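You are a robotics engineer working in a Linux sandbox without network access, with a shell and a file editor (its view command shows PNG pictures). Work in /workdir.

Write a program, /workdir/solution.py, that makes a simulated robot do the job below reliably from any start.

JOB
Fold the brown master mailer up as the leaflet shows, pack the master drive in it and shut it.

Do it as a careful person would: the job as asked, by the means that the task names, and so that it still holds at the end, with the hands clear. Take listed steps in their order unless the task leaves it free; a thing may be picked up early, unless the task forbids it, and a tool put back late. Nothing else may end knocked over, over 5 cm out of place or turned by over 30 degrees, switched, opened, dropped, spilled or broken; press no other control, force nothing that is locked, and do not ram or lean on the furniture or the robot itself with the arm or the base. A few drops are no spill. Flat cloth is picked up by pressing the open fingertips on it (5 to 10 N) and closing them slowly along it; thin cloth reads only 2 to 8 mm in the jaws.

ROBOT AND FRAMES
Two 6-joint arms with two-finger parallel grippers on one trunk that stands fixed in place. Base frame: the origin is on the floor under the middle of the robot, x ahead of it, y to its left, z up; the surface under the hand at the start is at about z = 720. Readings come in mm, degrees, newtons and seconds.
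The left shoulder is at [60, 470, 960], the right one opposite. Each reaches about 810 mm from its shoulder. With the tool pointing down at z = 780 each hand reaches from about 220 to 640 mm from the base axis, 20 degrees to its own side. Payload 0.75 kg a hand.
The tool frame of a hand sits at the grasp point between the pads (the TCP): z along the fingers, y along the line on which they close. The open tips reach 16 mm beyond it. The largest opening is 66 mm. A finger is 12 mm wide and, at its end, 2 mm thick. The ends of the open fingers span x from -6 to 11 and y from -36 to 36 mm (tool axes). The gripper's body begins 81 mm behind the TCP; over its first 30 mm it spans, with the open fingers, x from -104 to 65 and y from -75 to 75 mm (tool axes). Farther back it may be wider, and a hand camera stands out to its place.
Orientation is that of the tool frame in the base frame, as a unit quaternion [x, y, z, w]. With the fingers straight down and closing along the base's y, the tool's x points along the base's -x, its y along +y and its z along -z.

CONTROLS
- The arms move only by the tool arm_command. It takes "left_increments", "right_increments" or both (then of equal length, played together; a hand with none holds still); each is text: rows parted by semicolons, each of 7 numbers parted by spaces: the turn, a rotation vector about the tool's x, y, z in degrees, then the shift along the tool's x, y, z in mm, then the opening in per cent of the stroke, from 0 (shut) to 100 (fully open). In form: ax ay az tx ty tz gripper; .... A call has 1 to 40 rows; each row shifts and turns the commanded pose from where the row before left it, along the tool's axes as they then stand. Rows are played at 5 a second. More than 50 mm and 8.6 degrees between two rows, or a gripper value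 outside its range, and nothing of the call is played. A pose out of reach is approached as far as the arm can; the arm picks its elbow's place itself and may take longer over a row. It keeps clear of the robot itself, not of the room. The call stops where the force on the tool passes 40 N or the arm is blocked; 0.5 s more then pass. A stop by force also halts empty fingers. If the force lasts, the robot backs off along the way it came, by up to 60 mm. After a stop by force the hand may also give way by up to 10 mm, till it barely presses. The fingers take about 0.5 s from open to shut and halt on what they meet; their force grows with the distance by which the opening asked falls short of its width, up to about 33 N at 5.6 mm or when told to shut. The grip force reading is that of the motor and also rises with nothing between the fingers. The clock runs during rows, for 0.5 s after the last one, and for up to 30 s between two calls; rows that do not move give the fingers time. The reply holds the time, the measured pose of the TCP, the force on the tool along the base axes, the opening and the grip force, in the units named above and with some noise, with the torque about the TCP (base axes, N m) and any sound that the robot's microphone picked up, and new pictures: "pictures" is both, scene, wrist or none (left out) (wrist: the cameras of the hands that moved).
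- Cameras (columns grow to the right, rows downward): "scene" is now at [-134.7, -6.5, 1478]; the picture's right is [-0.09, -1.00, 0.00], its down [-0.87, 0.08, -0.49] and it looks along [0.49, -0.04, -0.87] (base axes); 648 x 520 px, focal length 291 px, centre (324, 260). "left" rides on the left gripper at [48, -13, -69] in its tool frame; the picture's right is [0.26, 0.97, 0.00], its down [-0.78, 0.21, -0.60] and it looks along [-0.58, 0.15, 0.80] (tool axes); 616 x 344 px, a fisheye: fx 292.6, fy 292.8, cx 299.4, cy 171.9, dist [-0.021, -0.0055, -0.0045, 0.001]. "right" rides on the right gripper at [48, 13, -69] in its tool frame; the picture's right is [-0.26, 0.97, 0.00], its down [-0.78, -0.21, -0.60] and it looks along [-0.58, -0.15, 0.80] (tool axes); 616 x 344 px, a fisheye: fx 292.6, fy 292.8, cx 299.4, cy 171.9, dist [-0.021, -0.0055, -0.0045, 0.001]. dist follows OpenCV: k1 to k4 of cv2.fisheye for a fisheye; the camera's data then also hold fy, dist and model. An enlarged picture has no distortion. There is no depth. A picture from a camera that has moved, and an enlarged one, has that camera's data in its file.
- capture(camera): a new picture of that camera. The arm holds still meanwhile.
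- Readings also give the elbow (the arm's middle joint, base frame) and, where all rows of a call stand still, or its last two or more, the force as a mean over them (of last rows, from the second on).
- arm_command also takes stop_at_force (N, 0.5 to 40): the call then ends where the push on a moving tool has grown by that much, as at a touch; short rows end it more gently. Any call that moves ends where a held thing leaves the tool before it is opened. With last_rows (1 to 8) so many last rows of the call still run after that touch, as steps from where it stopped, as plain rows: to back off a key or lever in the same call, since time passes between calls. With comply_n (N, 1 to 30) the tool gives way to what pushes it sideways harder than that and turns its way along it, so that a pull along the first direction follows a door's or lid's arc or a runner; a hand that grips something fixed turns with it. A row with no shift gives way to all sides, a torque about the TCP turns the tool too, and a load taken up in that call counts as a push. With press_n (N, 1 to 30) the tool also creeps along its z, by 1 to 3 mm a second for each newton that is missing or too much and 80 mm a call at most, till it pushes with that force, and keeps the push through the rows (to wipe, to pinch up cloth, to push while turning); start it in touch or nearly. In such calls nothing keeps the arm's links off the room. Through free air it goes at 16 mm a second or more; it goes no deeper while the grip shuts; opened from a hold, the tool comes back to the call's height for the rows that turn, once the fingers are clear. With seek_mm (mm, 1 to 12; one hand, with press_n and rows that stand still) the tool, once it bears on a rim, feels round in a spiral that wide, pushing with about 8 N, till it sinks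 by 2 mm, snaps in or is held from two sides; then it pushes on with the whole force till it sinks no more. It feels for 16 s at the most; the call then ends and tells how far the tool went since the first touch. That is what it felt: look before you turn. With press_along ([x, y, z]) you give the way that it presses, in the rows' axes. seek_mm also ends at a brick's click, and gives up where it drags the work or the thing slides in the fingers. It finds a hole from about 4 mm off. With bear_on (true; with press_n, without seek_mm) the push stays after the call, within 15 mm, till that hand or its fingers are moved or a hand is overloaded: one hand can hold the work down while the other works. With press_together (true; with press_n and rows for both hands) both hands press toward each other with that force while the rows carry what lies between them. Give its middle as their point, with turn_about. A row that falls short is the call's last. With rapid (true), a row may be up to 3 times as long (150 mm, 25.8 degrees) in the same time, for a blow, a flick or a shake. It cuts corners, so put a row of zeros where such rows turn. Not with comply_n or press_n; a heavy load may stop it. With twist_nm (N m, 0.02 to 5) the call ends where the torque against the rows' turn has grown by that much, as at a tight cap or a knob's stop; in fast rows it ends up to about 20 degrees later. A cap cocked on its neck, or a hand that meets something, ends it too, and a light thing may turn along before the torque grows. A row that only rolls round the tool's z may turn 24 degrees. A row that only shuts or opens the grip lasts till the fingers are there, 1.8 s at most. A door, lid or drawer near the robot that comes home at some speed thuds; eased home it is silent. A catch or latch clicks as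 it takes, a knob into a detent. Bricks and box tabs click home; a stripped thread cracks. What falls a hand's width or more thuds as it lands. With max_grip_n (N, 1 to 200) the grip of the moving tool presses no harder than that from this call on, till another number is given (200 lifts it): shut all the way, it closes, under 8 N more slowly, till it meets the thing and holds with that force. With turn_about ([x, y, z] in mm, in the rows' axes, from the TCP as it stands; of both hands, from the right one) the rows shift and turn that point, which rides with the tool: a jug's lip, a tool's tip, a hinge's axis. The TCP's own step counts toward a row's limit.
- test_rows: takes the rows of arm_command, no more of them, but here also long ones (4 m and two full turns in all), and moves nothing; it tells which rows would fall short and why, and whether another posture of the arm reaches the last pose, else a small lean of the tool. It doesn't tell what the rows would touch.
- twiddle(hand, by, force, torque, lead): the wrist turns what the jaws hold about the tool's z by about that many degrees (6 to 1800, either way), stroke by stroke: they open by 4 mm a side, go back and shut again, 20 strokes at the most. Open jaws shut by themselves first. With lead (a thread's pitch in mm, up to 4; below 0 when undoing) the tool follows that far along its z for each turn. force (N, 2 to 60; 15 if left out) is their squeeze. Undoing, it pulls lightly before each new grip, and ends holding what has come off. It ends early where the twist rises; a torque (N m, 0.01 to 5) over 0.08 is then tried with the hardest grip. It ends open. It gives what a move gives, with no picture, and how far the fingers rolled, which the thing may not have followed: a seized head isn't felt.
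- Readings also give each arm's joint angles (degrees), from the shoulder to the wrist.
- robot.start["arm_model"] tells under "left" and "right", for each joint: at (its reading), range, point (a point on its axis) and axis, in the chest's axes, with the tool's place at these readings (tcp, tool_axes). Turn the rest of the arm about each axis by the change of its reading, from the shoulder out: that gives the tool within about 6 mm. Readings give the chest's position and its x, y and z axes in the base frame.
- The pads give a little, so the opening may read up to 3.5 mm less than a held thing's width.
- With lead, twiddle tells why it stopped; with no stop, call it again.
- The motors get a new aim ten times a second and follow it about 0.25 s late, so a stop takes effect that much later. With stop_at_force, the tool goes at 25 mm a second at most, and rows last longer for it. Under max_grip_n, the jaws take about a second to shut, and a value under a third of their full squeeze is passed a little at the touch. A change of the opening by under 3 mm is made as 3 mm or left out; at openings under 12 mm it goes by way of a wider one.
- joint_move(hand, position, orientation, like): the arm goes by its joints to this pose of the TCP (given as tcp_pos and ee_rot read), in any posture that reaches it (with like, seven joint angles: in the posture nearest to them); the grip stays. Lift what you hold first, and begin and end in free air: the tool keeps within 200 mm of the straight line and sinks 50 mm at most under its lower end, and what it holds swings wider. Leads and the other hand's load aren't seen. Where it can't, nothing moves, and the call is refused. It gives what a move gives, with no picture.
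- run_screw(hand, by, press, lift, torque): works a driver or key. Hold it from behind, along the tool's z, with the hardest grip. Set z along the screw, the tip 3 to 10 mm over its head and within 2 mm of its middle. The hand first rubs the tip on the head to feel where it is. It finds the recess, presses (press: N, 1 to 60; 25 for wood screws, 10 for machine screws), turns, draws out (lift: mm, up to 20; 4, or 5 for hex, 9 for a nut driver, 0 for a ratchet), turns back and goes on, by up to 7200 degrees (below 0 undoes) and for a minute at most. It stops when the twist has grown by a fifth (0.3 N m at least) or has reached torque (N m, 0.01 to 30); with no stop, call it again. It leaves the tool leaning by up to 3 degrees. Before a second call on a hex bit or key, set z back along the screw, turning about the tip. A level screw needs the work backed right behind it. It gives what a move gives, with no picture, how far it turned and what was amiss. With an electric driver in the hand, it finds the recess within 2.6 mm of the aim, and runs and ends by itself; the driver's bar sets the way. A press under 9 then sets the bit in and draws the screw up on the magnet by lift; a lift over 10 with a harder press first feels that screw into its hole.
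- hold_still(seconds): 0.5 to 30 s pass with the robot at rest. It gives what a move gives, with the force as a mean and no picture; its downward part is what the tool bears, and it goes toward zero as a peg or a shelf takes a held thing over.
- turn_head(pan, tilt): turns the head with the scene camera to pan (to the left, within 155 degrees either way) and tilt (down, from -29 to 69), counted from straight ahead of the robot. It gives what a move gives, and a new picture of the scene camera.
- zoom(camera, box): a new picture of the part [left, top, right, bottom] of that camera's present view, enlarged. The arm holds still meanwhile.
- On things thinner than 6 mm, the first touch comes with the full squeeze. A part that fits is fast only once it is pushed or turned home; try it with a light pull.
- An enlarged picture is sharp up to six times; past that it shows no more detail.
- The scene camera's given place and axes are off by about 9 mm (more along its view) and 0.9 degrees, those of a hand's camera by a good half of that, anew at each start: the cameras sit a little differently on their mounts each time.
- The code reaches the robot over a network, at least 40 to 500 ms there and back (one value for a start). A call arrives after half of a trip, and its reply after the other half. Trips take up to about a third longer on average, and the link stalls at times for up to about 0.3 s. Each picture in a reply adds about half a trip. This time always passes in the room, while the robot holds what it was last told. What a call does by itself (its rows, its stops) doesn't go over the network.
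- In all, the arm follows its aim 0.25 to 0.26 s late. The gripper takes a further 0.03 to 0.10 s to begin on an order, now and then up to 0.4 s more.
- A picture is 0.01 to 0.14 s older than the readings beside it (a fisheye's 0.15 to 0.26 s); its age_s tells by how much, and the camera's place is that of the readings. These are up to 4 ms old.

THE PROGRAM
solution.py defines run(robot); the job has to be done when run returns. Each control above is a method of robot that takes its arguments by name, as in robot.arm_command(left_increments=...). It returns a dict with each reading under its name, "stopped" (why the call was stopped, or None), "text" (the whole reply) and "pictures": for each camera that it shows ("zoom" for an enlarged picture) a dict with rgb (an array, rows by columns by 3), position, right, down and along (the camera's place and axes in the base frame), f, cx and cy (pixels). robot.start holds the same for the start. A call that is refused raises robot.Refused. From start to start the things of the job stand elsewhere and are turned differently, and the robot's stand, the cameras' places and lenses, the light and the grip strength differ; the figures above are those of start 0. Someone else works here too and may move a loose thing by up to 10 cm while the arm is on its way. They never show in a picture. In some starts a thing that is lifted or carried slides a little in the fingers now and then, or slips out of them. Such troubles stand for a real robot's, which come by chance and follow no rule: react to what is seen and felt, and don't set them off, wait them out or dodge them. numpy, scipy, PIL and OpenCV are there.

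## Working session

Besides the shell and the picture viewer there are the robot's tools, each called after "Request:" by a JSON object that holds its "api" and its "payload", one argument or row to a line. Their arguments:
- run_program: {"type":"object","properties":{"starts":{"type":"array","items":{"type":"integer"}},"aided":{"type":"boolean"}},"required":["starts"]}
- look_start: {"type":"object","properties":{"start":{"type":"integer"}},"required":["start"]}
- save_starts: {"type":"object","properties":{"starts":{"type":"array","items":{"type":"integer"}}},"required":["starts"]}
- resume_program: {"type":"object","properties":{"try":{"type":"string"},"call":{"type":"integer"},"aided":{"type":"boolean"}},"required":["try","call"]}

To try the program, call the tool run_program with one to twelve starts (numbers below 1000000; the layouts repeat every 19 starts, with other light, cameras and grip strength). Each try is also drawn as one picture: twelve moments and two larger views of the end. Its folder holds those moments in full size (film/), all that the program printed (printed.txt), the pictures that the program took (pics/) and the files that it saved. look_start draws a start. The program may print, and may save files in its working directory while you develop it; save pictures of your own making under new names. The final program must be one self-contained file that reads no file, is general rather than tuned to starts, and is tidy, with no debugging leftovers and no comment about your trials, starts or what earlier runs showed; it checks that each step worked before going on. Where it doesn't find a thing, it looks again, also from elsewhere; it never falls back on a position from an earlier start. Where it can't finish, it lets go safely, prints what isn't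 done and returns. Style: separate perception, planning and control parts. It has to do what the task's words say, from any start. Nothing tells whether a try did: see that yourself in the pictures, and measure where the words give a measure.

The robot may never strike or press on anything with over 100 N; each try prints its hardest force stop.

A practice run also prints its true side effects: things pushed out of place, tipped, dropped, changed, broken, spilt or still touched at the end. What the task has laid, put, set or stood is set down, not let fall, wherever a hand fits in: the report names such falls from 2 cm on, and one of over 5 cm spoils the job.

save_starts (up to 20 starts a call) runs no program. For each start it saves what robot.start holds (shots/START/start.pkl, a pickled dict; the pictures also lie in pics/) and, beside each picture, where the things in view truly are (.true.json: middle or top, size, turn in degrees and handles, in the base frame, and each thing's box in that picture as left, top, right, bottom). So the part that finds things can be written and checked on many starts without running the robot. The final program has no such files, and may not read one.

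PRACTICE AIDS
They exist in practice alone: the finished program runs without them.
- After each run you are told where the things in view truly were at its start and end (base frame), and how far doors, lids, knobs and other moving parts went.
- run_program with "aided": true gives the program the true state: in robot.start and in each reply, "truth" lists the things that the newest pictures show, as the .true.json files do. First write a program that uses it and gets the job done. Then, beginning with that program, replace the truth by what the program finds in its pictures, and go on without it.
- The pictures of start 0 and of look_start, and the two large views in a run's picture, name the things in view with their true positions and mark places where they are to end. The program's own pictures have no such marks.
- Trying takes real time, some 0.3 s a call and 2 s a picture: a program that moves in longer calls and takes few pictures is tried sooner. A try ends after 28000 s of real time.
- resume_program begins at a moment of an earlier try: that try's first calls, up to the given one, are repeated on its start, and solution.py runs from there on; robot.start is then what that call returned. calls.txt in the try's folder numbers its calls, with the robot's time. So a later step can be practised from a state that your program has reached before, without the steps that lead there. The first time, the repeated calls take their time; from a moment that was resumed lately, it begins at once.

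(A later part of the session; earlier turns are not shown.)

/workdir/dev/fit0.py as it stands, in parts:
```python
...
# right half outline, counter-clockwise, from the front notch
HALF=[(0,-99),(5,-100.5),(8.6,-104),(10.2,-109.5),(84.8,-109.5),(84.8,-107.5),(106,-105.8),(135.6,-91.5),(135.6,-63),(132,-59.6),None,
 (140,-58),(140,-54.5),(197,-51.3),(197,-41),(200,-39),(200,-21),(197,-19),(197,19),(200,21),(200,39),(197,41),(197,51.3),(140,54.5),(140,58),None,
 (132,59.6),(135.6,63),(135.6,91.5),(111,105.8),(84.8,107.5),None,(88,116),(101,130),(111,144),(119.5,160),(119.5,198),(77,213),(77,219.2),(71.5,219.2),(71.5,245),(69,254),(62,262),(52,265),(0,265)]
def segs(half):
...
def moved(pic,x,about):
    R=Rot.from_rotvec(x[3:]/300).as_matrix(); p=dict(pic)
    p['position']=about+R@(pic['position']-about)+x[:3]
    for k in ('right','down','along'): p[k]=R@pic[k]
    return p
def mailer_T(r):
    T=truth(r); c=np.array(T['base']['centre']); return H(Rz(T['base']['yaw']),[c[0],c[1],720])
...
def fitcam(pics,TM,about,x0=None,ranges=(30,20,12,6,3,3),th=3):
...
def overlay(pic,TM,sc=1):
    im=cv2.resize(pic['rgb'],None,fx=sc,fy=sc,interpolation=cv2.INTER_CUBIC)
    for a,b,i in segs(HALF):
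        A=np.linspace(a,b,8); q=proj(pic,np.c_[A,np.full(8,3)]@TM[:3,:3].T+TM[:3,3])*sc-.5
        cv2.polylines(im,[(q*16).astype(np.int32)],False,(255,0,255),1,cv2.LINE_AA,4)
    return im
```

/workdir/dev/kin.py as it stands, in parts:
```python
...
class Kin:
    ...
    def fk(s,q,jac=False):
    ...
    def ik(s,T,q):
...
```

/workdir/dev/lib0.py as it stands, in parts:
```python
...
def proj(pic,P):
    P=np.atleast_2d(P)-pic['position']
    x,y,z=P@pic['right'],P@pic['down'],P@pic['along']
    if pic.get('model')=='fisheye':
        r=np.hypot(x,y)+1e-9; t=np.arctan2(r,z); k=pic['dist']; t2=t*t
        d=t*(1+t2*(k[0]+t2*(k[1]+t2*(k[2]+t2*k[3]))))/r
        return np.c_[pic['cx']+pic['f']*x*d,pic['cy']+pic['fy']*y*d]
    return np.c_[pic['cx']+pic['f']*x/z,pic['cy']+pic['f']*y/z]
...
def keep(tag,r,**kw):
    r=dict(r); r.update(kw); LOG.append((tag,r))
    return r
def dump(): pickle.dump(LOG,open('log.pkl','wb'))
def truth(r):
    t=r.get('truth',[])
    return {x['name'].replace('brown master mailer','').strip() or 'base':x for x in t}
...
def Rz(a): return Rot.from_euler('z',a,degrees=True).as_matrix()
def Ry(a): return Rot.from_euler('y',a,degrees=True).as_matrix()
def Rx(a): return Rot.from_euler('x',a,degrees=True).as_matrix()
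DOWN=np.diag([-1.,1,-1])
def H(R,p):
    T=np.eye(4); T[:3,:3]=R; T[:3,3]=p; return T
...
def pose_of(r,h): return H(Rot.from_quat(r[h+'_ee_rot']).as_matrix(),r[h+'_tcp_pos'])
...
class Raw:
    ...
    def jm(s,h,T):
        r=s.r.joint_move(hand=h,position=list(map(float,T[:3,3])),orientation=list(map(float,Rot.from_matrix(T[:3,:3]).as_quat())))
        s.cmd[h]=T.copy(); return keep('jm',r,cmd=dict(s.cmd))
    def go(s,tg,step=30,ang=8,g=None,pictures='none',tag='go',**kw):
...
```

View /workdir/pics/rect.png

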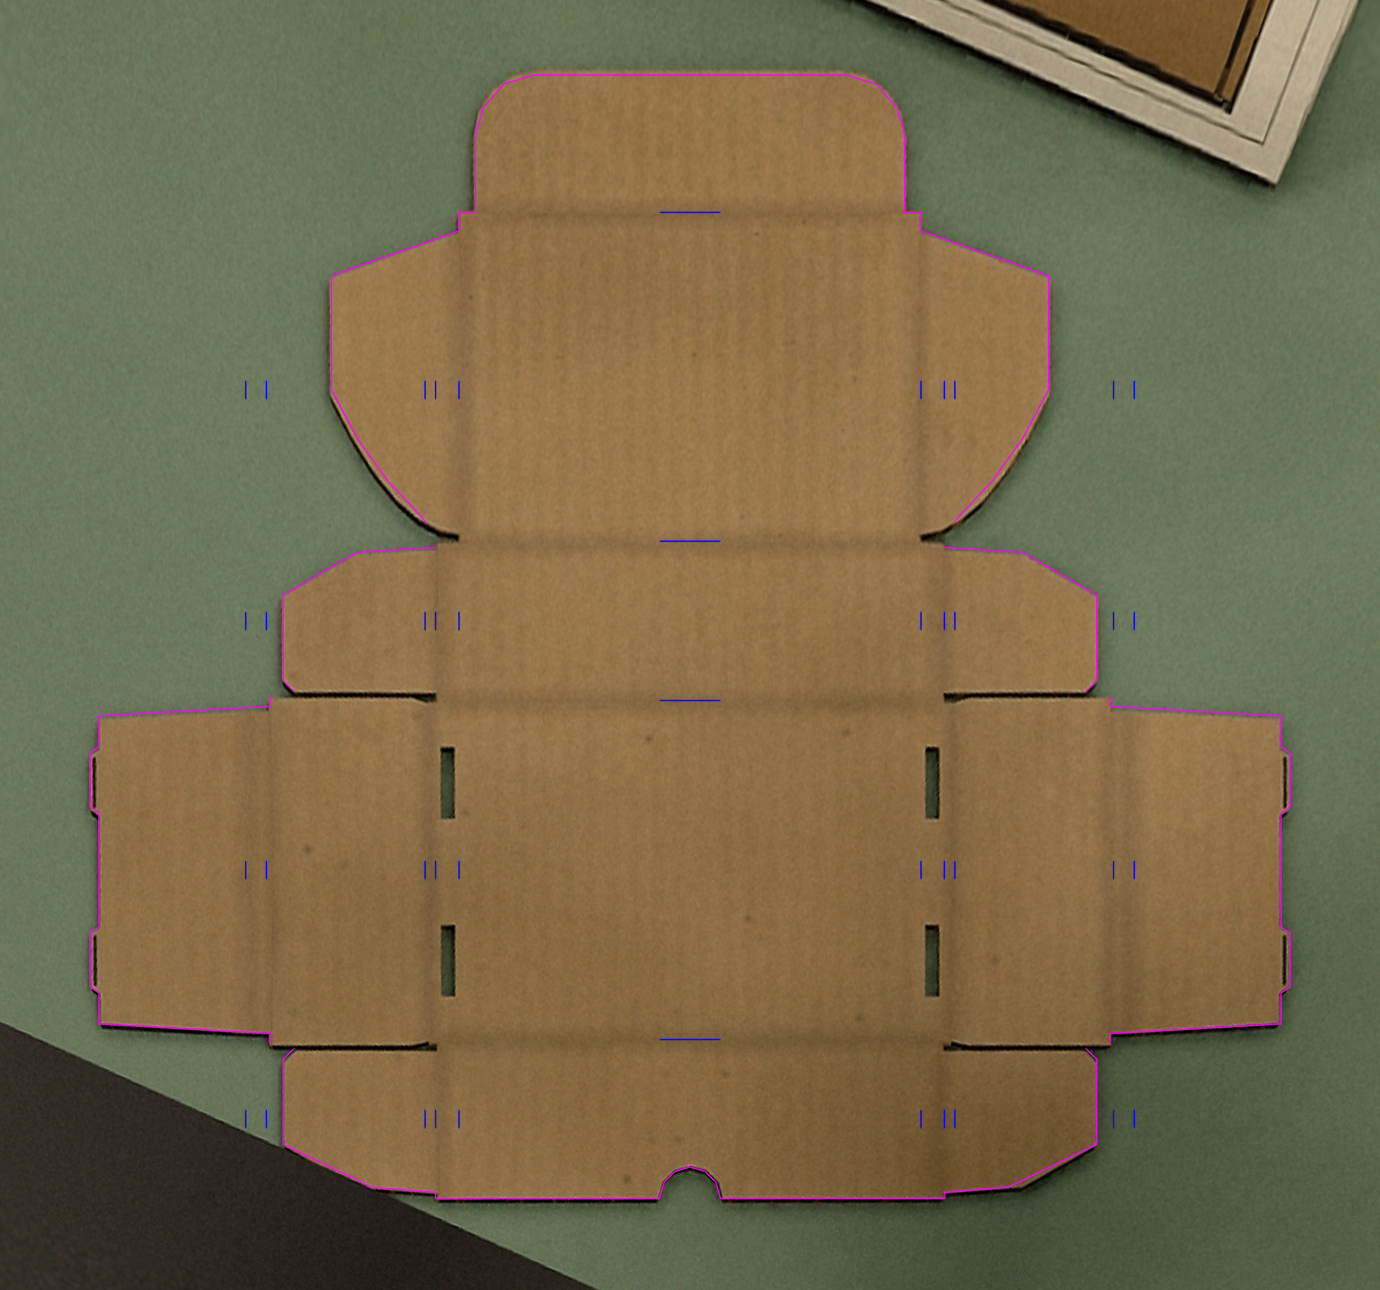

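```bash
cd /workdir; sed -i 's/(106,-105.8)/(111,-105.8)/; s/(88,116),(101,130),(111,144),(119.5,160)/(88,114.5),(101,128),(111,142.5),(119.5,158.5)/; s/(52,265),(0,265)/(52,266),(0,266)/' dev/fit0.py; cat > dev/an4.py <<'E'
exec(open('dev/fit0.py').read())
np.set_printoptions(precision=1)
ims=[]
for run in ['004_start12','004_start5']:
  L=pickle.load(open(f'runs/{run}/log.pkl','rb'))
  TM=mailer_T(L[0][1]); out=[]
  for t,r in L:
    if not t.startswith('pic'): continue
    h=t[4:]; pic=r['pictures'][h]; M=pose_of(r,h)
    best=None
    for k in range(6):
        x0=np.zeros(6) if k==0 else np.r_[np.random.normal(0,4,3),np.random.normal(0,14,3)]
        x,res,obs=fitcam([pic],TM,M[:3,3],x0=x0,ranges=(30,20,12,8,5,3,3))
        sc=(np.abs(res)<.8).sum()
        if best is None or sc>best[0]: best=(sc,x,res)
    sc,x,res=best
    w=np.degrees(x[3:]/300)
    print(run[4:],h,'tcp',M[:3,3],'z',M[:3,2].round(2).tolist(),'dp',x[:3],'dR',w,'tool dp',M[:3,:3].T@x[:3],'dR',M[:3,:3].T@w,sc,len(res),np.array(r[h+'_joint angles']).round().astype(int)[[0,1,3,4,5,6]])
    out.append((h,M,x,sc,len(res),r[h+'_joint angles']))
    ims.append(overlay(moved(pic,x,M[:3,3]),TM))
  pickle.dump(out,open(f'dev/he_{run}.pkl','wb'))
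cv2.imwrite('pics/t.png',np.vstack([np.hstack(ims[i:i+3]) for i in range(0,12,3)])[...,::-1])
E
time python3 dev/an4.py
```

```text
start12 left tcp [367.5  36.8 869.3] z [-0.01, 0.02, -1.0] dp [-11.8   3.3   9.1] dR [-1.2  1.6 -3.4] tool dp [11.8  3.7 -8.9] dR [1.1 1.6 3.5] 233 269 [55 42 62  0 77 56]
start12 left tcp [369.7  30.6 865. ] z [-0.01, 0.01, -1.0] dp [-10.    1.4   8.7] dR [-1.2  1.5 -3.4] tool dp [10.   1.7 -8.6] dR [1.2 1.5 3.4] 234 270 [55 43 61  0 76 56]
start12 left tcp [355.2  63.  835.4] z [-0.03, 0.04, -1.0] dp [-8.6  2.2 11.2] dR [-1.5  1.5 -0.3] tool dp [  9.   -2.  -10.8] dR [2.  0.6 0.3] 202 236 [54 39 74  0 69 26]
start12 left tcp [350.  176.  847.1] z [-0.03, 0.03, -1.0] dp [-7.4 -8.1  8.3] dR [ 0.3  2.  -1.8] tool dp [ -1.5 -10.8  -8.3] dR [1.4 1.4 1.8] 167 228 [ 45  23 101   0  58  -7]
start12 left tcp [340.4  63.5 824.2] z [-0.01, 0.01, -1.0] dp [-2.5 -0.   9.5] dR [-1.   1.7 -5.7] tool dp [ 1.7  1.9 -9.5] dR [-0.5  1.9  5.7] 167 227 [ 55  38  80   0  64 101]
start12 left tcp [346.3  64.7 819.7] z [-0.02, 0.03, -1.0] dp [-4.2 -4.8  9.1] dR [-1.2  1.7 -3.1] tool dp [ 6.3 -0.1 -9.2] dR [-0.4  2.   3.1] 178 231 [ 55  39  78   0  65 100]
start12 left tcp [351.5  56.  860.1] z [-0.27, 0.04, -0.96] dp [-2.6 -3.6  5.2] dR [-2.8 -0.6 -4.1] tool dp [ 5.2  0.8 -4.4] dR [1.6 0.7 4.6] 195 234 [51 45 60 11 87 99]
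start12 left tcp [337.4 179.9 848.7] z [-0.13, -0.04, -0.99] dp [-7.9 -9.7 10.1] dR [-0.4  1.8 -0.7] tool dp [  6.3 -12.   -8.6] dR [0.7 1.7 0.6] 224 262 [ 43  22 103   8  60  24]
start12 left tcp [356.8  82.6 845.7] z [-0.24, -0.17, -0.96] dp [-8.5 12.2 12.2] dR [-1.7  0.2 -3.9] tool dp [ 12.5   8.8 -11.6] dR [0.8 0.8 4.1] 211 265 [46 36 80 18 68 32]
start12 left tcp [351.7  72.9 840.3] z [-0.25, -0.16, -0.96] dp [-7.4  3.  11.5] dR [-2.3  0.9 -3.1] tool dp [10.2  0.2 -9.6] dR [1.6 1.3 3.4] 213 265 [47 38 78 18 69 33]
start12 left tcp [320.8 108.  855.2] z [0.18, -0.24, -0.96] dp [-6.7  4.8  2.5] dR [ 0.6  3.3 -0.1] tool dp [ 6.9 -2.  -4.7] dR [ 2.   2.6 -0.6] 162 237 [ 54  18 110   0  36   6]
start12 left tcp [334.7 193.5 829.4] z [0.11, -0.22, -0.97] dp [ -5.8 -12.7  10.4] dR [ 0.5 -0.1 -6. ] tool dp [13.  -8.4 -8. ] dR [-0.6  1.1  5.9] 189 207 [ 43  14 121  10  32  74]
start12 left tcp [327.7 175.5 854.7] z [-0.35, -0.39, -0.85] dp [ 1.5 12.5  5.9] dR [-1.5  0.4 -0.1] tool dp [  8.6  -3.1 -10.5] dR [ 0.3 -1.4  0.5] 228 239 [ 33  22 107  36  62 -88]
start12 left tcp [332.4 165.8 870.5] z [-0.35, -0.39, -0.85] dp [ 2.  12.2  6.5] dR [-1.9  0.1 -2.9] tool dp [  8.2  -2.9 -10.9] dR [ 1.2 -1.   3.1] 203 203 [ 34  22 104  35  64 -86]
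start12 left tcp [358.8  57.8 824.8] z [0.14, -0.16, -0.98] dp [-6.9 -0.7 10.7] dR [-1.4  0.2 -5.3] tool dp [  5.4   2.3 -11.3] dR [0.6 2.2 4.9] 178 234 [ 54  33  89  -2  46 103]
start12 left tcp [321.8  44.4 839.9] z [0.3, -0.5, -0.82] dp [-7.  10.2  0.5] dR [ 1.   0.5 -0.6] tool dp [ 9.5  2.5 -7.5] dR [-0.1  1.2  0.6] 168 198 [ 58  23 112   4  10  15]
start12 left tcp [349.2  14.  842.6] z [-0.12, -0.04, -0.99] dp [-7.1 13.4 10.2] dR [-2.9  0.9 -1.1] tool dp [14.2 -5.9 -9.8] dR [ 1.4 -2.5  1.4] 191 192 [ 55  46  60   7  76 -27]
start12 left tcp [354.9  -2.4 832.2] z [-0.12, -0.04, -0.99] dp [-4.2 12.4 10.7] dR [-0.8  1.9 -3.6] tool dp [ 12.7  -3.5 -10.6] dR [ 2.1 -0.   3.5] 182 183 [ 56  52  52   7  79 -27]
start12 left tcp [335.5  74.8 857. ] z [0.24, -0.36, -0.9] dp [-3.9 -6.3  8.6] dR [ 0.5  0.1 -5.7] tool dp [ 8.5 -3.7 -6.5] dR [-1.2  2.   5.3] 203 251 [ 55  20 108   2  27 107]
start5 left tcp [372.2 -30.1 881.5] z [-0.01, 0.02, -1.0] dp [-1.3  2.8 -2.2] dR [-0.5  0.4 -2.7] tool dp [1.3 2.8 2.2] dR [0.5 0.4 2.7] 211 238 [ 58  65  15   0 101  58]
start5 left tcp [370.4 -26.6 854.8] z [-0.02, 0.04, -1.0] dp [-0.5  1.9 -1. ] dR [-0.6  0.5 -2.6] tool dp [0.5 1.9 1.1] dR [0.6 0.4 2.7] 211 231 [58 63 24  0 95 58]
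start5 left tcp [357.2   3.1 841.3] z [-0.03, 0.04, -1.0] dp [-1.5 -1.5  1.8] dR [-0.2  0.8 -0.5] tool dp [ 0.6 -2.  -1.8] dR [0.6 0.5 0.6] 182 229 [58 50 52  0 80 28]
start5 left tcp [354.1 116.9 853.1] z [-0.02, 0.03, -1.0] dp [ -2.5 -11.    0.4] dR [ 0.9  1.2 -1.3] tool dp [-7.2 -8.7 -0.7] dR [0.4 1.4 1.3] 215 227 [50 30 88  0 64 -3]
start5 left tcp [343.4   2.7 830.4] z [-0.01, 0.01, -1.0] dp [6.7 0.5 0.6] dR [ 0.2  0.9 -3.7] tool dp [-5.2 -4.3 -0.7] dR [-0.8  0.5  3.7] 201 214 [ 59  48  59   0  74 103]
start5 left tcp [349.1   4.6 825.6] z [-0.02, 0.03, -1.0] dp [ 5.6 -2.5 -0.6] dR [ 0.1  0.9 -1.9] tool dp [-2.2 -5.7  0.4] dR [-0.7  0.5  1.9] 198 209 [ 58  50  57   0  76 102]
start5 left tcp [354.2  -5.4 868.2] z [-0.27, 0.04, -0.96] dp [ 6.2 -2.4 -3. ] dR [-0.6  0.4 -1.9] tool dp [-2.4 -6.8  1. ] dR [-0.2  0.2  2. ] 213 235 [ 54  66  18  12 107 106]
start5 left tcp [316.2 129.4 863.8] z [-0.13, -0.04, -0.99] dp [  1.3 -12.5   2.8] dR [1.  1.6 0.2] tool dp [ -4.3 -11.9  -2.5] dR [-0.5  1.8 -0.3] 239 280 [50 24 96  8 64 31]
start5 left tcp [334.6  32.4 859. ] z [-0.24, -0.16, -0.96] dp [-1.7  6.5  0.4] dR [-0.9 -0.4 -2.6] tool dp [ 2.6  6.1 -1. ] dR [ 0.2 -0.   2.8] 171 232 [52 40 71 18 72 38]
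start5 left tcp [330.5  21.4 858.4] z [-0.25, -0.16, -0.96] dp [-2.   1.3 -0.6] dR [-1.5 -0.2 -2.1] tool dp [2.  1.2 0.8] dR [0.9 0.  2.4] 181 218 [52 41 68 18 73 40]
start5 left tcp [299.2  57.7 869.1] z [0.18, -0.24, -0.96] dp [-0.3 -6.5  1.1] dR [1.7 1.7 0.1] tool dp [-4.9 -4.5  0.4] dR [ 0.2  2.4 -0.2] 200 232 [ 61  21 101  -3  41  13]
start5 left tcp [314.7 143.4 844.8] z [0.11, -0.22, -0.97] dp [ 3.8 -7.   2.3] dR [ 0.8 -0.2 -3.4] tool dp [ 1.4 -8.1 -0.3] dR [-0.6  0.2  3.4] 189 196 [ 51  16 115   5  36  85]
start5 left tcp [307.  126.8 870. ] z [-0.36, -0.38, -0.85] dp [-2.1  1.9  2.5] dR [-0.5  0.1  0.2] tool dp [ 0.3 -3.1 -2.1] dR [-0.1 -0.5 -0. ] 201 209 [ 40  23 103  36  62 -81]
start5 left tcp [311.6 117.  885.7] z [-0.36, -0.38, -0.85] dp [-2.3  2.8  2.8] dR [-0.7 -0.3 -1.9] tool dp [ 1.  -3.6 -2.6] dR [ 0.5 -0.1  2. ] 188 193 [ 41  23  99  35  64 -78]
start5 left tcp [335.9   8.2 839.9] z [0.14, -0.16, -0.98] dp [ 5.5 -0.8  1.4] dR [ 0. -0. -3.] tool dp [-3.2 -4.7 -0.4] dR [-0.   0.6  2.9] 206 218 [ 60  37  79  -3  53 107]
start5 left tcp [298.8  -4.9 854.2] z [0.29, -0.5, -0.81] dp [ 0.2 -0.5 -1.2] dR [ 1.6 -0.2 -0.1] tool dp [0.3 0.  1.2] dR [-1.1  1.   0.7] 183 215 [ 64  25 104  -9  16  32]
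start5 left tcp [324.8 -37.2 856.2] z [-0.12, -0.03, -0.99] dp [-5.2  3.4  2.3] dR [-1.3  0.2 -0.5] tool dp [ 4.1 -4.9 -1.8] dR [ 0.4 -1.2  0.7] 179 181 [ 60  54  42   7  86 -22]
start5 left tcp [331.4 -53.4 846.5] z [-0.11, -0.04, -0.99] dp [-3.4  2.8  1.9] dR [ 0.4  0.7 -2.4] tool dp [ 3.3 -3.2 -1.6] dR [0.7 0.8 2.3] 167 168 [ 60  63  26   7  92 -21]
start5 left tcp [314.5  24.2 871.2] z [0.23, -0.35, -0.91] dp [ 6.2 -3.2  1.4] dR [ 0.9 -0.1 -2. ] tool dp [-1.2 -6.9  1.3] dR [-0.8  0.1  2. ] 217 243 [ 61  24  98  -3  33 116]
start5 right tcp [ 356.7 -102.4  817.4] z [-0.03, -0.03, -1.0] dp [ 7.9 15.2  2.6] dR [-0.4 -2.2 -4.7] tool dp [-13.1  10.8  -3.3] dR [ 1.1 -1.7  4.8] 170 191 [51 36 85  0 62 28]
start5 right tcp [ 351.3 -104.   812.7] z [-0.02, -0.03, -1.0] dp [ 9.   5.1 -2.6] dR [-0.6 -1.7 -3. ] tool dp [-10.4   1.2   2.2] dR [ 1.1 -1.3  3.1] 173 197 [52 35 87  0 60 28]
start5 right tcp [372.4   5.1 852.9] z [-0.01, -0.02, -1.0] dp [  3.3 -10.   -3.4] dR [-0.2 -2.7 -1.7] tool dp [-9.9 -3.4  3.5] dR [-2.  -1.7  1.7] 169 177 [ 57  53  45   0  83 110]
start5 right tcp [351.2 -52.7 840.3] z [-0.02, -0.03, -1.0] dp [ 8.7  5.  -1.8] dR [-0.5 -2.2 -3.8] tool dp [-1.4 10.   1.5] dR [-1.4 -1.6  3.9] 125 127 [ 55  40  72   0  70 107]
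start5 right tcp [362.6  45.3 834.6] z [-0.01, -0.01, -1.0] dp [ 5.5 -2.3 -3.8] dR [-0.5 -2.4 -5.6] tool dp [-5.4 -2.6  3.7] dR [ 0.6 -2.3  5.6] 190 205 [60 70 16  0 96 56]
start5 right tcp [349.2  44.8 815.5] z [-0.02, -0.03, -1.0] dp [ 8.   1.7 -2.2] dR [-0.1 -2.3 -4.2] tool dp [-8.1  1.3  2. ] dR [ 0.2 -2.1  4.2] 195 216 [61 66 27  0 90 57]
start5 right tcp [381.  -38.7 843. ] z [0.02, 0.28, -0.96] dp [ 3.3  2.6 -5.2] dR [-1.3 -0.3 -0.9] tool dp [-1.6  2.9  5.8] dR [ 0.7 -1.3  0.8] 160 170 [50 35 81 12 50 85]
start5 right tcp [376.   14.6 845.1] z [0.28, 0.43, -0.86] dp [ 8.4 -0.2 -2.2] dR [ 1.6  1.8 -3.1] tool dp [-7.2 -2.7  4.1] dR [-0.5  0.1  3.9] 148 155 [57 35 87  0 27 49]
start5 right tcp [354.9   8.3 823.7] z [-0.32, 0.35, -0.88] dp [ 5.1  0.2 -9.7] dR [-1.8 -2.6 -2.6] tool dp [-8.3 -1.7  7. ] dR [ 0.4 -3.6  1.9] 161 182 [49 49 63 31 67 46]
start5 right tcp [353.2   9.5 814.4] z [-0.33, 0.35, -0.88] dp [  3.2  -1.1 -10.5] dR [-2.2 -0.1 -3.2] tool dp [-7.  -3.4  7.8] dR [ 0.8 -1.5  3.5] 108 129 [49 50 63 31 67 46]
start5 right tcp [373.4  44.2 837.7] z [0.04, 0.42, -0.91] dp [ 3.6 -5.3 -7. ] dR [ 0.2  1.  -2.9] tool dp [-7.8 -3.4  4.3] dR [-0.3 -0.2  3.1] 157 200 [55 44 69 16 47 89]
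start5 right tcp [390.2 -50.2 837.4] z [0.23, -0.1, -0.97] dp [-1.7  5.1 -0.7] dR [ 3.  -2.3 -1.1] tool dp [ 5.4  0.3 -0.2] dR [-3.   1.7  2. ] 172 174 [ 57  42  69 -16  67 130]
start5 right tcp [400.   30.2 855.6] z [-0.05, 0.07, -1.0] dp [ 2.6 -8.4 -8.3] dR [-1.6 -2.2 -5.1] tool dp [-9.  -3.   7.6] dR [-1.3 -2.6  5. ] 185 189 [ 54  69  12   5  97 108]
start5 right tcp [397.9  33.1 855.5] z [-0.05, 0.08, -1.0] dp [ 1.7 -6.  -3.8] dR [-0.7 -1.9 -4.8] tool dp [-6.2 -2.2  3.2] dR [-1.6 -1.7  4.7] 189 193 [ 54  70  12   5  96 109]
start5 right tcp [393.2   0.1 804.9] z [-0.04, 0.11, -0.99] dp [-1.1  4.2  5.9] dR [-1.2 -1.9 -1.1] tool dp [ 5.   0.8 -5.4] dR [-1.4 -1.9  0.9] 169 175 [ 53  54  53   6  70 116]
start5 right tcp [363.7 -87.2 831.5] z [-0.12, 0.15, -0.98] dp [ 7.9  8.9 -6.4] dR [-1.4 -0.7 -5.5] tool dp [-11.6   2.1   6.7] dR [ 1.5 -0.9  5.4] 198 220 [47 35 84 12 60  9]
start5 right tcp [335.7   2.  852.1] z [-0.23, -0.17, -0.96] dp [ 9.9  4.4 -8.7] dR [-0.8 -2.4 -6. ] tool dp [ -8.1 -10.    5.3] dR [ 1.2 -1.   6.3] 204 243 [ 58  69  14   6 112 -18]
start5 right tcp [322.7 -23.8 837.2] z [-0.24, -0.2, -0.95] dp [ 6.3  8.3 -7.9] dR [-1.7 -2.3 -3.5] tool dp [-11.1  -5.5   4.4] dR [1.6 0.4 4.2] 142 180 [ 58  56  45   5  97 -20]
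start5 right tcp [ 308.5 -165.1  814.7] z [0.4, 0.35, -0.85] dp [-1.3  1.7 -5.3] dR [ 3.1  1.8 -3.3] tool dp [ 2.7 -2.2  4.6] dR [-0.9  1.1  4.7] 140 145 [ 54  14 134 -84   7 174]
real	0m23.078s
user	0m22.610s
sys	0m0.697s
```

View /workdir/pics/t.png

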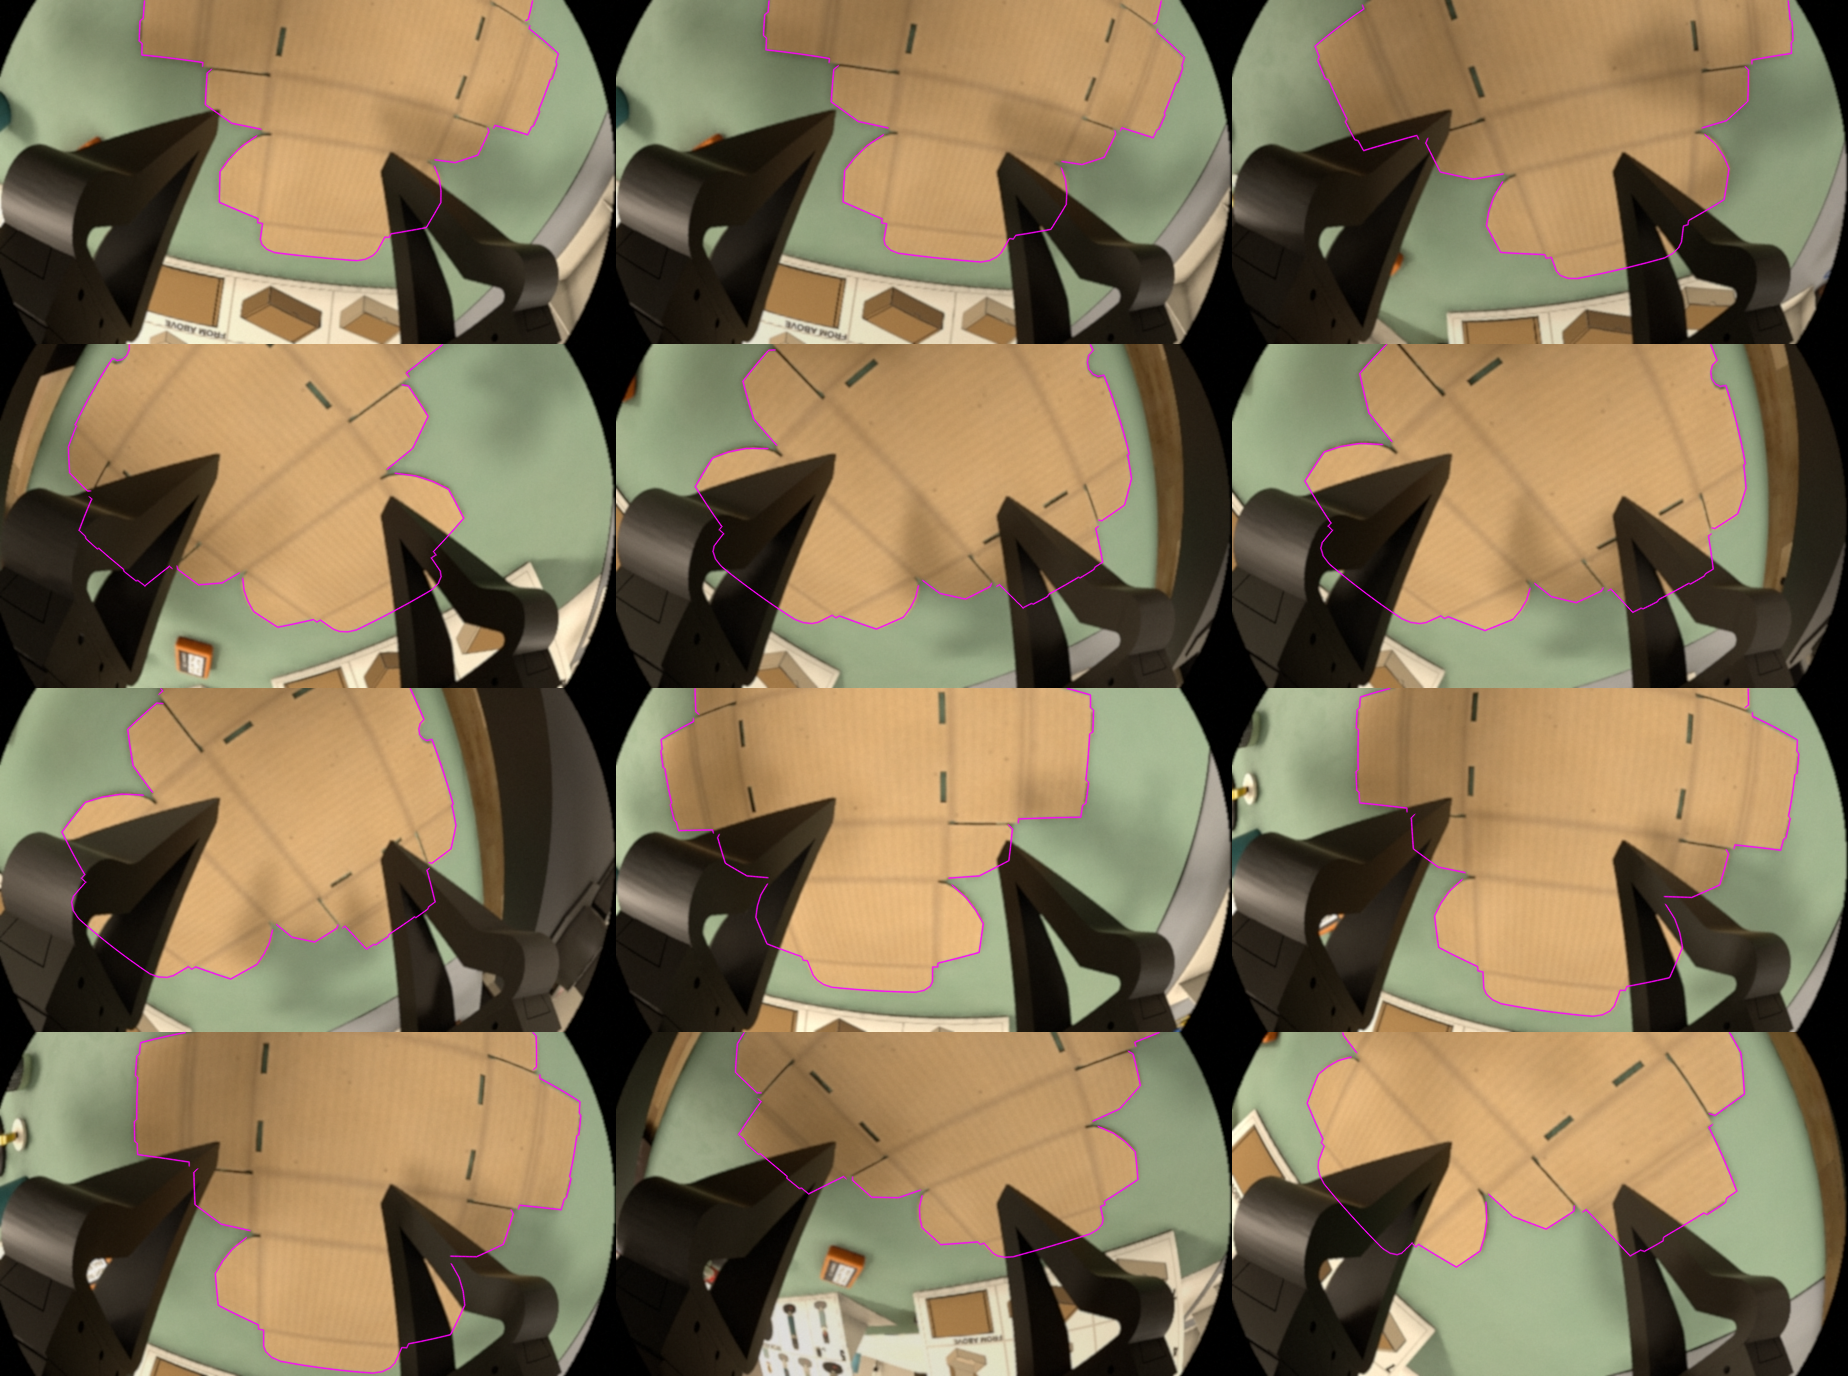

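```bash
cd /workdir; cat > dev/an5.py <<'E'
exec(open('dev/fit0.py').read()); exec(open('dev/kin.py').read())
np.set_printoptions(precision=2)
for run in ['004_start12','004_start5']:
  L=pickle.load(open(f'runs/{run}/log.pkl','rb')); he=pickle.load(open(f'dev/he_{run}.pkl','rb'))
  for h in ('left','right'):
    D=[d for d in he if d[0]==h]
    if not D: continue
    K=Kin(L[0][1]['arm_model'][h])
    Q=[];ispic=[]
    for t,r in L[1:]:
        if t=='jm' or t.endswith(h):
            Q.append(K.ik(pose_of(r,h),np.radians(np.array(r[h+'_joint angles'])[K.idx]))[0]); ispic.append(t=='pic_'+h)
    Q=np.array(Q); ispic=np.array(ispic)
    Js=[K.fk(q,True) for q in Q[ispic]]
    def pred(x):
        b=np.radians(np.abs(x[12:18])); link=Q[0].copy(); S=[]
        for q in Q: link=np.clip(link,q-b,q+b); S.append(link-q)
        S=np.array(S)[ispic]; out=[]
        for (F,J,P),s,q in zip(Js,S,Q[ispic]):
            rad=lambda p:np.hypot(*(p-P[0])[:2])
            dq=np.radians(x[:6])+s
            dq[1]+=np.radians(x[18])*(rad(P[4])-450)/450; 
            e=J@dq; e[:3]+=F[:3,:3]@x[6:9]; e[3:]+=F[:3,:3]@np.radians(x[9:12]); out.append(np.r_[e[:3],e[3:]*300])
        return np.array(out)
    Y=np.array([d[2] for d in D])
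    f=lambda x:np.r_[((pred(x)-Y)*[1,1,1,.4,.4,.4]).ravel(),x[:6]*.3,x[6:9]*.1,x[9:12]*1,x[12:]*.1]
    s=least_squares(f,np.r_[np.zeros(12),np.full(6,.5),0],loss='soft_l1'); x=s.x
    print(run,h,'off',x[:6],'cam',x[6:12],'play',np.abs(x[12:18]),x[18:]); R=Y-pred(x); print(' rms',R.std(0))
    # per-picture joint residuals
    for (F,J,P),r in zip(Js,R): 
        J=J*np.array([1,1,1,120,120,120])[:,None]; print('    ',np.degrees(np.linalg.solve(J.T@J+np.eye(6)*400,J.T@(r*[1,1,1,.4,.4,.4]))),r[:3])
E
time python3 dev/an5.py
```

```text
004_start12 left off [-0.63  0.01 -0.01  1.49  0.66 -3.59] cam [ 8.77 -2.3  -8.5   0.41  0.26  0.23] play [0.09 0.26 0.52 0.25 0.11 1.66] [-0.61]
 rms [1.36 4.71 1.89 4.59 3.77 5.91]
     [-0.11 -0.93  1.78 -0.11 -1.22  1.01] [-0.55  3.16 -0.33]
     [ 0.02 -0.4   1.23  0.03 -1.18  0.97] [-0.93  0.8  -2.52]
     [-0.13 -0.63  0.85  0.21 -0.94  0.52] [0.27 0.38 1.42]
     [ 1.44  1.79 -2.84 -0.47  1.62  0.69] [  0.   -12.8   -0.65]
     [-0.65 -0.35  0.51  0.27 -0.27 -2.37] [3.26 3.77 0.66]
     [-0.42 -0.41  0.78  0.4  -0.13 -0.26] [0.1  3.9  0.01]
     [ 0.21 -1.22  3.12 -1.03 -3.41 -1.64] [ 0.45  2.28 -6.04]
     [ 1.04  1.27 -2.09 -0.67  1.25  1.56] [ 0.66 -8.26 -0.22]
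     [-0.34 -1.3   2.25 -0.54 -0.9  -0.2 ] [-1.36  8.43  0.02]
     [-0.04 -0.49  0.4   0.42 -0.57  0.53] [ 0.11 -1.22  2.6 ]
     [-0.21  1.2  -1.74  1.64  1.96 -0.91] [ 0.25 -3.07 -2.28]
     [ 0.97  0.58 -1.56 -0.67  1.39 -0.38] [-0.64 -7.64  1.93]
     [-0.21 -0.21  0.3   0.55 -0.7  -0.01] [ 1.83 -0.35  0.4 ]
     [-0.01  0.29 -0.58 -0.37  0.42  1.08] [ 1.47 -0.22  0.12]
     [-0.3  -1.05  1.59  0.96 -2.08 -2.24] [-0.08  0.46  2.58]
     [ 0.13 -0.12  0.13 -0.35  0.41  0.24] [-1.84  0.98 -0.52]
     [-0.14 -2.45  4.64  1.   -4.3  -0.7 ] [-3.08  1.68 -0.02]
     [ 0.07 -0.27  0.53  0.12 -0.26 -1.82] [-1.46  0.23  0.02]
     [-0.35  0.39 -0.69  2.57  0.7  -4.31] [ 0.11 -1.88 -0.34]
004_start5 left off [-0.34  0.64 -0.97  0.28  1.04 -1.83] cam [ 1.18 -4.57 -1.8   0.23  0.1   0.15] play [0.06 0.33 0.54 0.12 0.39 1.05] [0.17]
 rms [1.46 3.73 1.14 3.75 2.27 3.19]
     [-0.2  -0.67  1.73  0.19 -0.22 -0.11] [-1.31  4.7  -2.32]
     [-0.13 -2.03  4.    0.2  -2.06 -0.13] [-1.28  3.16 -0.06]
     [-0.15 -0.83  1.15  0.27 -0.9  -0.13] [0.1  0.74 2.15]
     [ 0.79  1.24 -2.04 -0.21  1.08  0.08] [-0.47 -8.28 -0.57]
     [-0.43  0.03 -0.08  0.38  0.32 -1.58] [2.06 2.15 0.1 ]
     [-0.24 -0.02  0.07  0.22  0.23 -0.23] [ 0.76  1.79 -0.12]
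     [-0.11  0.48 -0.5   0.01 -0.34  0.71] [ 2.04 -1.12 -2.62]
     [ 0.49  1.38 -2.42 -0.18  1.81  1.53] [ 1.19 -6.76  0.71]
     [-0.25 -1.75  3.49 -0.16 -1.92 -0.84] [-2.53  8.58 -1.71]
     [-0.04 -1.52  2.85  0.39 -2.24 -0.36] [-2.56  3.02 -0.12]
     [ 0.04  0.96 -2.05  0.58  2.28 -0.  ] [ 0.57 -3.65  0.9 ]
     [ 0.29  0.04 -0.08 -0.19  0.05 -0.34] [-1.19 -1.28  0.04]
     [ 0.1  -0.27  0.46  0.42 -0.99  0.49] [ 0.34 -1.38 -0.08]
     [ 0.07 -0.07  0.04 -0.22 -0.21  0.8 ] [ 0.33  0.   -0.1 ]
     [-0.3  -0.24  0.49  0.41 -1.43 -1.01] [ 2.58 -1.34  0.5 ]
     [ 0.06 -0.24  0.28 -1.03  0.46  0.54] [-0.55  2.52 -0.32]
     [-0.02 -2.04  3.69  0.5  -2.83 -0.29] [-2.13  0.75  1.33]
     [ 0.08  0.16 -0.52 -0.01  0.45 -0.84] [-0.69 -0.38  1.04]
     [-0.18 -0.04  0.15  0.76 -0.12 -0.48] [-0.09  0.55 -0.41]
004_start5 right off [ 0.63  2.36 -2.07 -1.69 -0.5   4.2 ] cam [-3.21 -4.07 -6.69 -0.29 -0.21  0.24] play [0.28 0.1  0.24 0.37 0.15 1.32] [-1.02]
 rms [2.32 4.01 2.94 4.17 4.1  4.9 ]
     [ 0.88  0.16 -1.56 -0.36  0.89  1.71] [-0.9   8.68  5.69]
     [ 0.5  -0.23  0.3  -0.28 -0.1   0.44] [-3.16  1.25  0.53]
     [-0.3  -2.63  5.   -0.31 -2.49 -1.1 ] [-1.02 -8.87  0.2 ]
     [-0.5   0.6  -1.32 -0.04  0.35 -0.82] [6.52 1.27 1.  ]
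     [ 0.27 -0.16  0.29 -0.45  0.17  0.28] [-1.75 -0.47  0.16]
     [ 0.16  0.69 -1.37 -0.17  0.45  0.65] [ 0.1   2.39 -0.04]
     [-0.1   0.65 -1.34  0.2   1.55 -0.28] [0.58 1.19 0.28]
     [-0.62 -0.02 -0.09  1.79  0.57 -2.42] [ 2.33 -2.85 -0.22]
     [ 0.54 -0.87  1.19 -0.93 -2.14 -1.44] [0.3  2.08 0.63]
     [ 0.1  -0.24  0.64 -0.05 -0.45 -0.11] [-1.26 -0.69 -1.02]
     [-0.57 -0.41  0.95  1.47 -0.01 -0.44] [ 0.12 -4.11 -0.52]
     [-0.02 -1.81  3.24  0.81 -3.44 -0.25] [-4.01  0.29  0.05]
     [-0.49  0.01  0.59 -0.54  0.4  -0.67] [ 3.56 -7.17 -3.52]
     [-0.29 -0.34  0.45  0.18  0.3   0.06] [ 0.67 -3.38  1.1 ]
     [ 0.31 -0.38 -1.33 -0.19  1.63 -0.02] [-0.98  3.22 10.43]
     [ 0.58  0.27 -0.18 -0.03 -0.46  2.08] [-2.29  4.44 -1.45]
     [-0.23  0.19 -0.01  0.09 -0.22  0.15] [ 1.42 -1.25 -2.02]
     [ 0.03 -0.04  0.46 -0.41 -0.09 -0.87] [ 0.1  -2.02 -1.81]
     [-0.93 -0.37  0.53  0.11 -1.01  2.75] [ 0.52 -4.25 -0.66]
real	0m1.491s
user	0m1.502s
sys	0m0.124s
```

```bash
cd /workdir; cat > dev/e3.py <<'E'
def run(robot):
    try: run2(robot)
    finally: dump()
def run2(robot):
    t0=time.time()
    st=keep('start',robot.start)
    A=Raw(robot); rng=np.random.default_rng(2)
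    K={h:Kin(st['arm_model'][h]) for h in ('left','right')}
    q={h:K[h].q0 for h in K}; SG={'left':1,'right':-1}
    for h in K: A.jm(h,H(DOWN,[330,200*SG[h],950]))
    for i in range(9):
        while True:
            yaw=rng.uniform(-60,60); tilt=rng.uniform(-50,0); ty=rng.uniform(-20,20)
            p=np.array([rng.uniform(280,480),rng.uniform(110,230),rng.uniform(880,930)])
            if i%2: p[1]=110; tilt=min(tilt,-10)
            tg={h:H(Rx(tilt*SG[h])@Ry(ty)@Rz(yaw*SG[h])@DOWN,p*[1,SG[h],1]) for h in K}
            qq,e=K['left'].ik(tg['left'],q['left'])
            if e<.1 and qq[2]>.6 and qq[4]>.45: break
        A.go(tg,tag='rnd')
        for k in range(4):
            d=rng.normal(0,9,3); w=Rot.from_rotvec(rng.normal(0,.03,3)).as_matrix()
            A.go({h:H(w@T[:3,:3],T[:3,3]+d) for h,T in tg.items()},tag='rnd',step=10)
    print('t',time.time()-t0)
    A.jm('right',H(DOWN,[330,-330,1000]))
    A.jm('left',H(DOWN,[330,100,900]))
    for z in (780,750,745,740,735,730,725,720,715,710,715,720,725,730,740,750,760,770):
        r=A.go({'left':H(DOWN,[330,100,z])},g=0,tag='press',step=15)
        r=A.go({'left':H(DOWN,[330,100,z])},g=0,tag='press') if z in (720,710) else r
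        print(z,r['left_tcp_pos'],r['left_wrist_force'],r['left_ee_rot'])
    A.go({'left':H(DOWN,[330,100,900])},g=100)
    if abs(truth(st)['base']['centre'][1]-104)<2:
        pic=robot.capture(camera='scene')['pictures']['scene']
        c=np.array([330,60,1000.]); v=c-pic['position']; v/=np.linalg.norm(v)
        z=np.array([0,-1.,0]); z-=v*(z@v); z/=np.linalg.norm(z)
        for name,x in (('a',v),('b',np.cross(v,z))):
            R=np.c_[x,np.cross(z,x),z]
            try: A.jm('left',H(R,c))
            except robot.Refused as e:
                R=R@Rz(180); A.jm('left',H(R,c))
            r=A.go({'left':A.cmd['left']},g=100,tag='hold'+name)
            for off,w in ((-40,45),(-100,85)):
                u=proj(pic,c+z*off)[0]
                keep('zoom'+name,robot.zoom(camera='scene',box=[int(u[0]-w),int(u[1]-w*.8),int(u[0]+w),int(u[1]+w*.8)]),T=pose_of(r,'left'))
    print('t',time.time()-t0)
E
cat dev/lib0.py dev/kin.py dev/e3.py > solution.py
```

```text
(no output)
```

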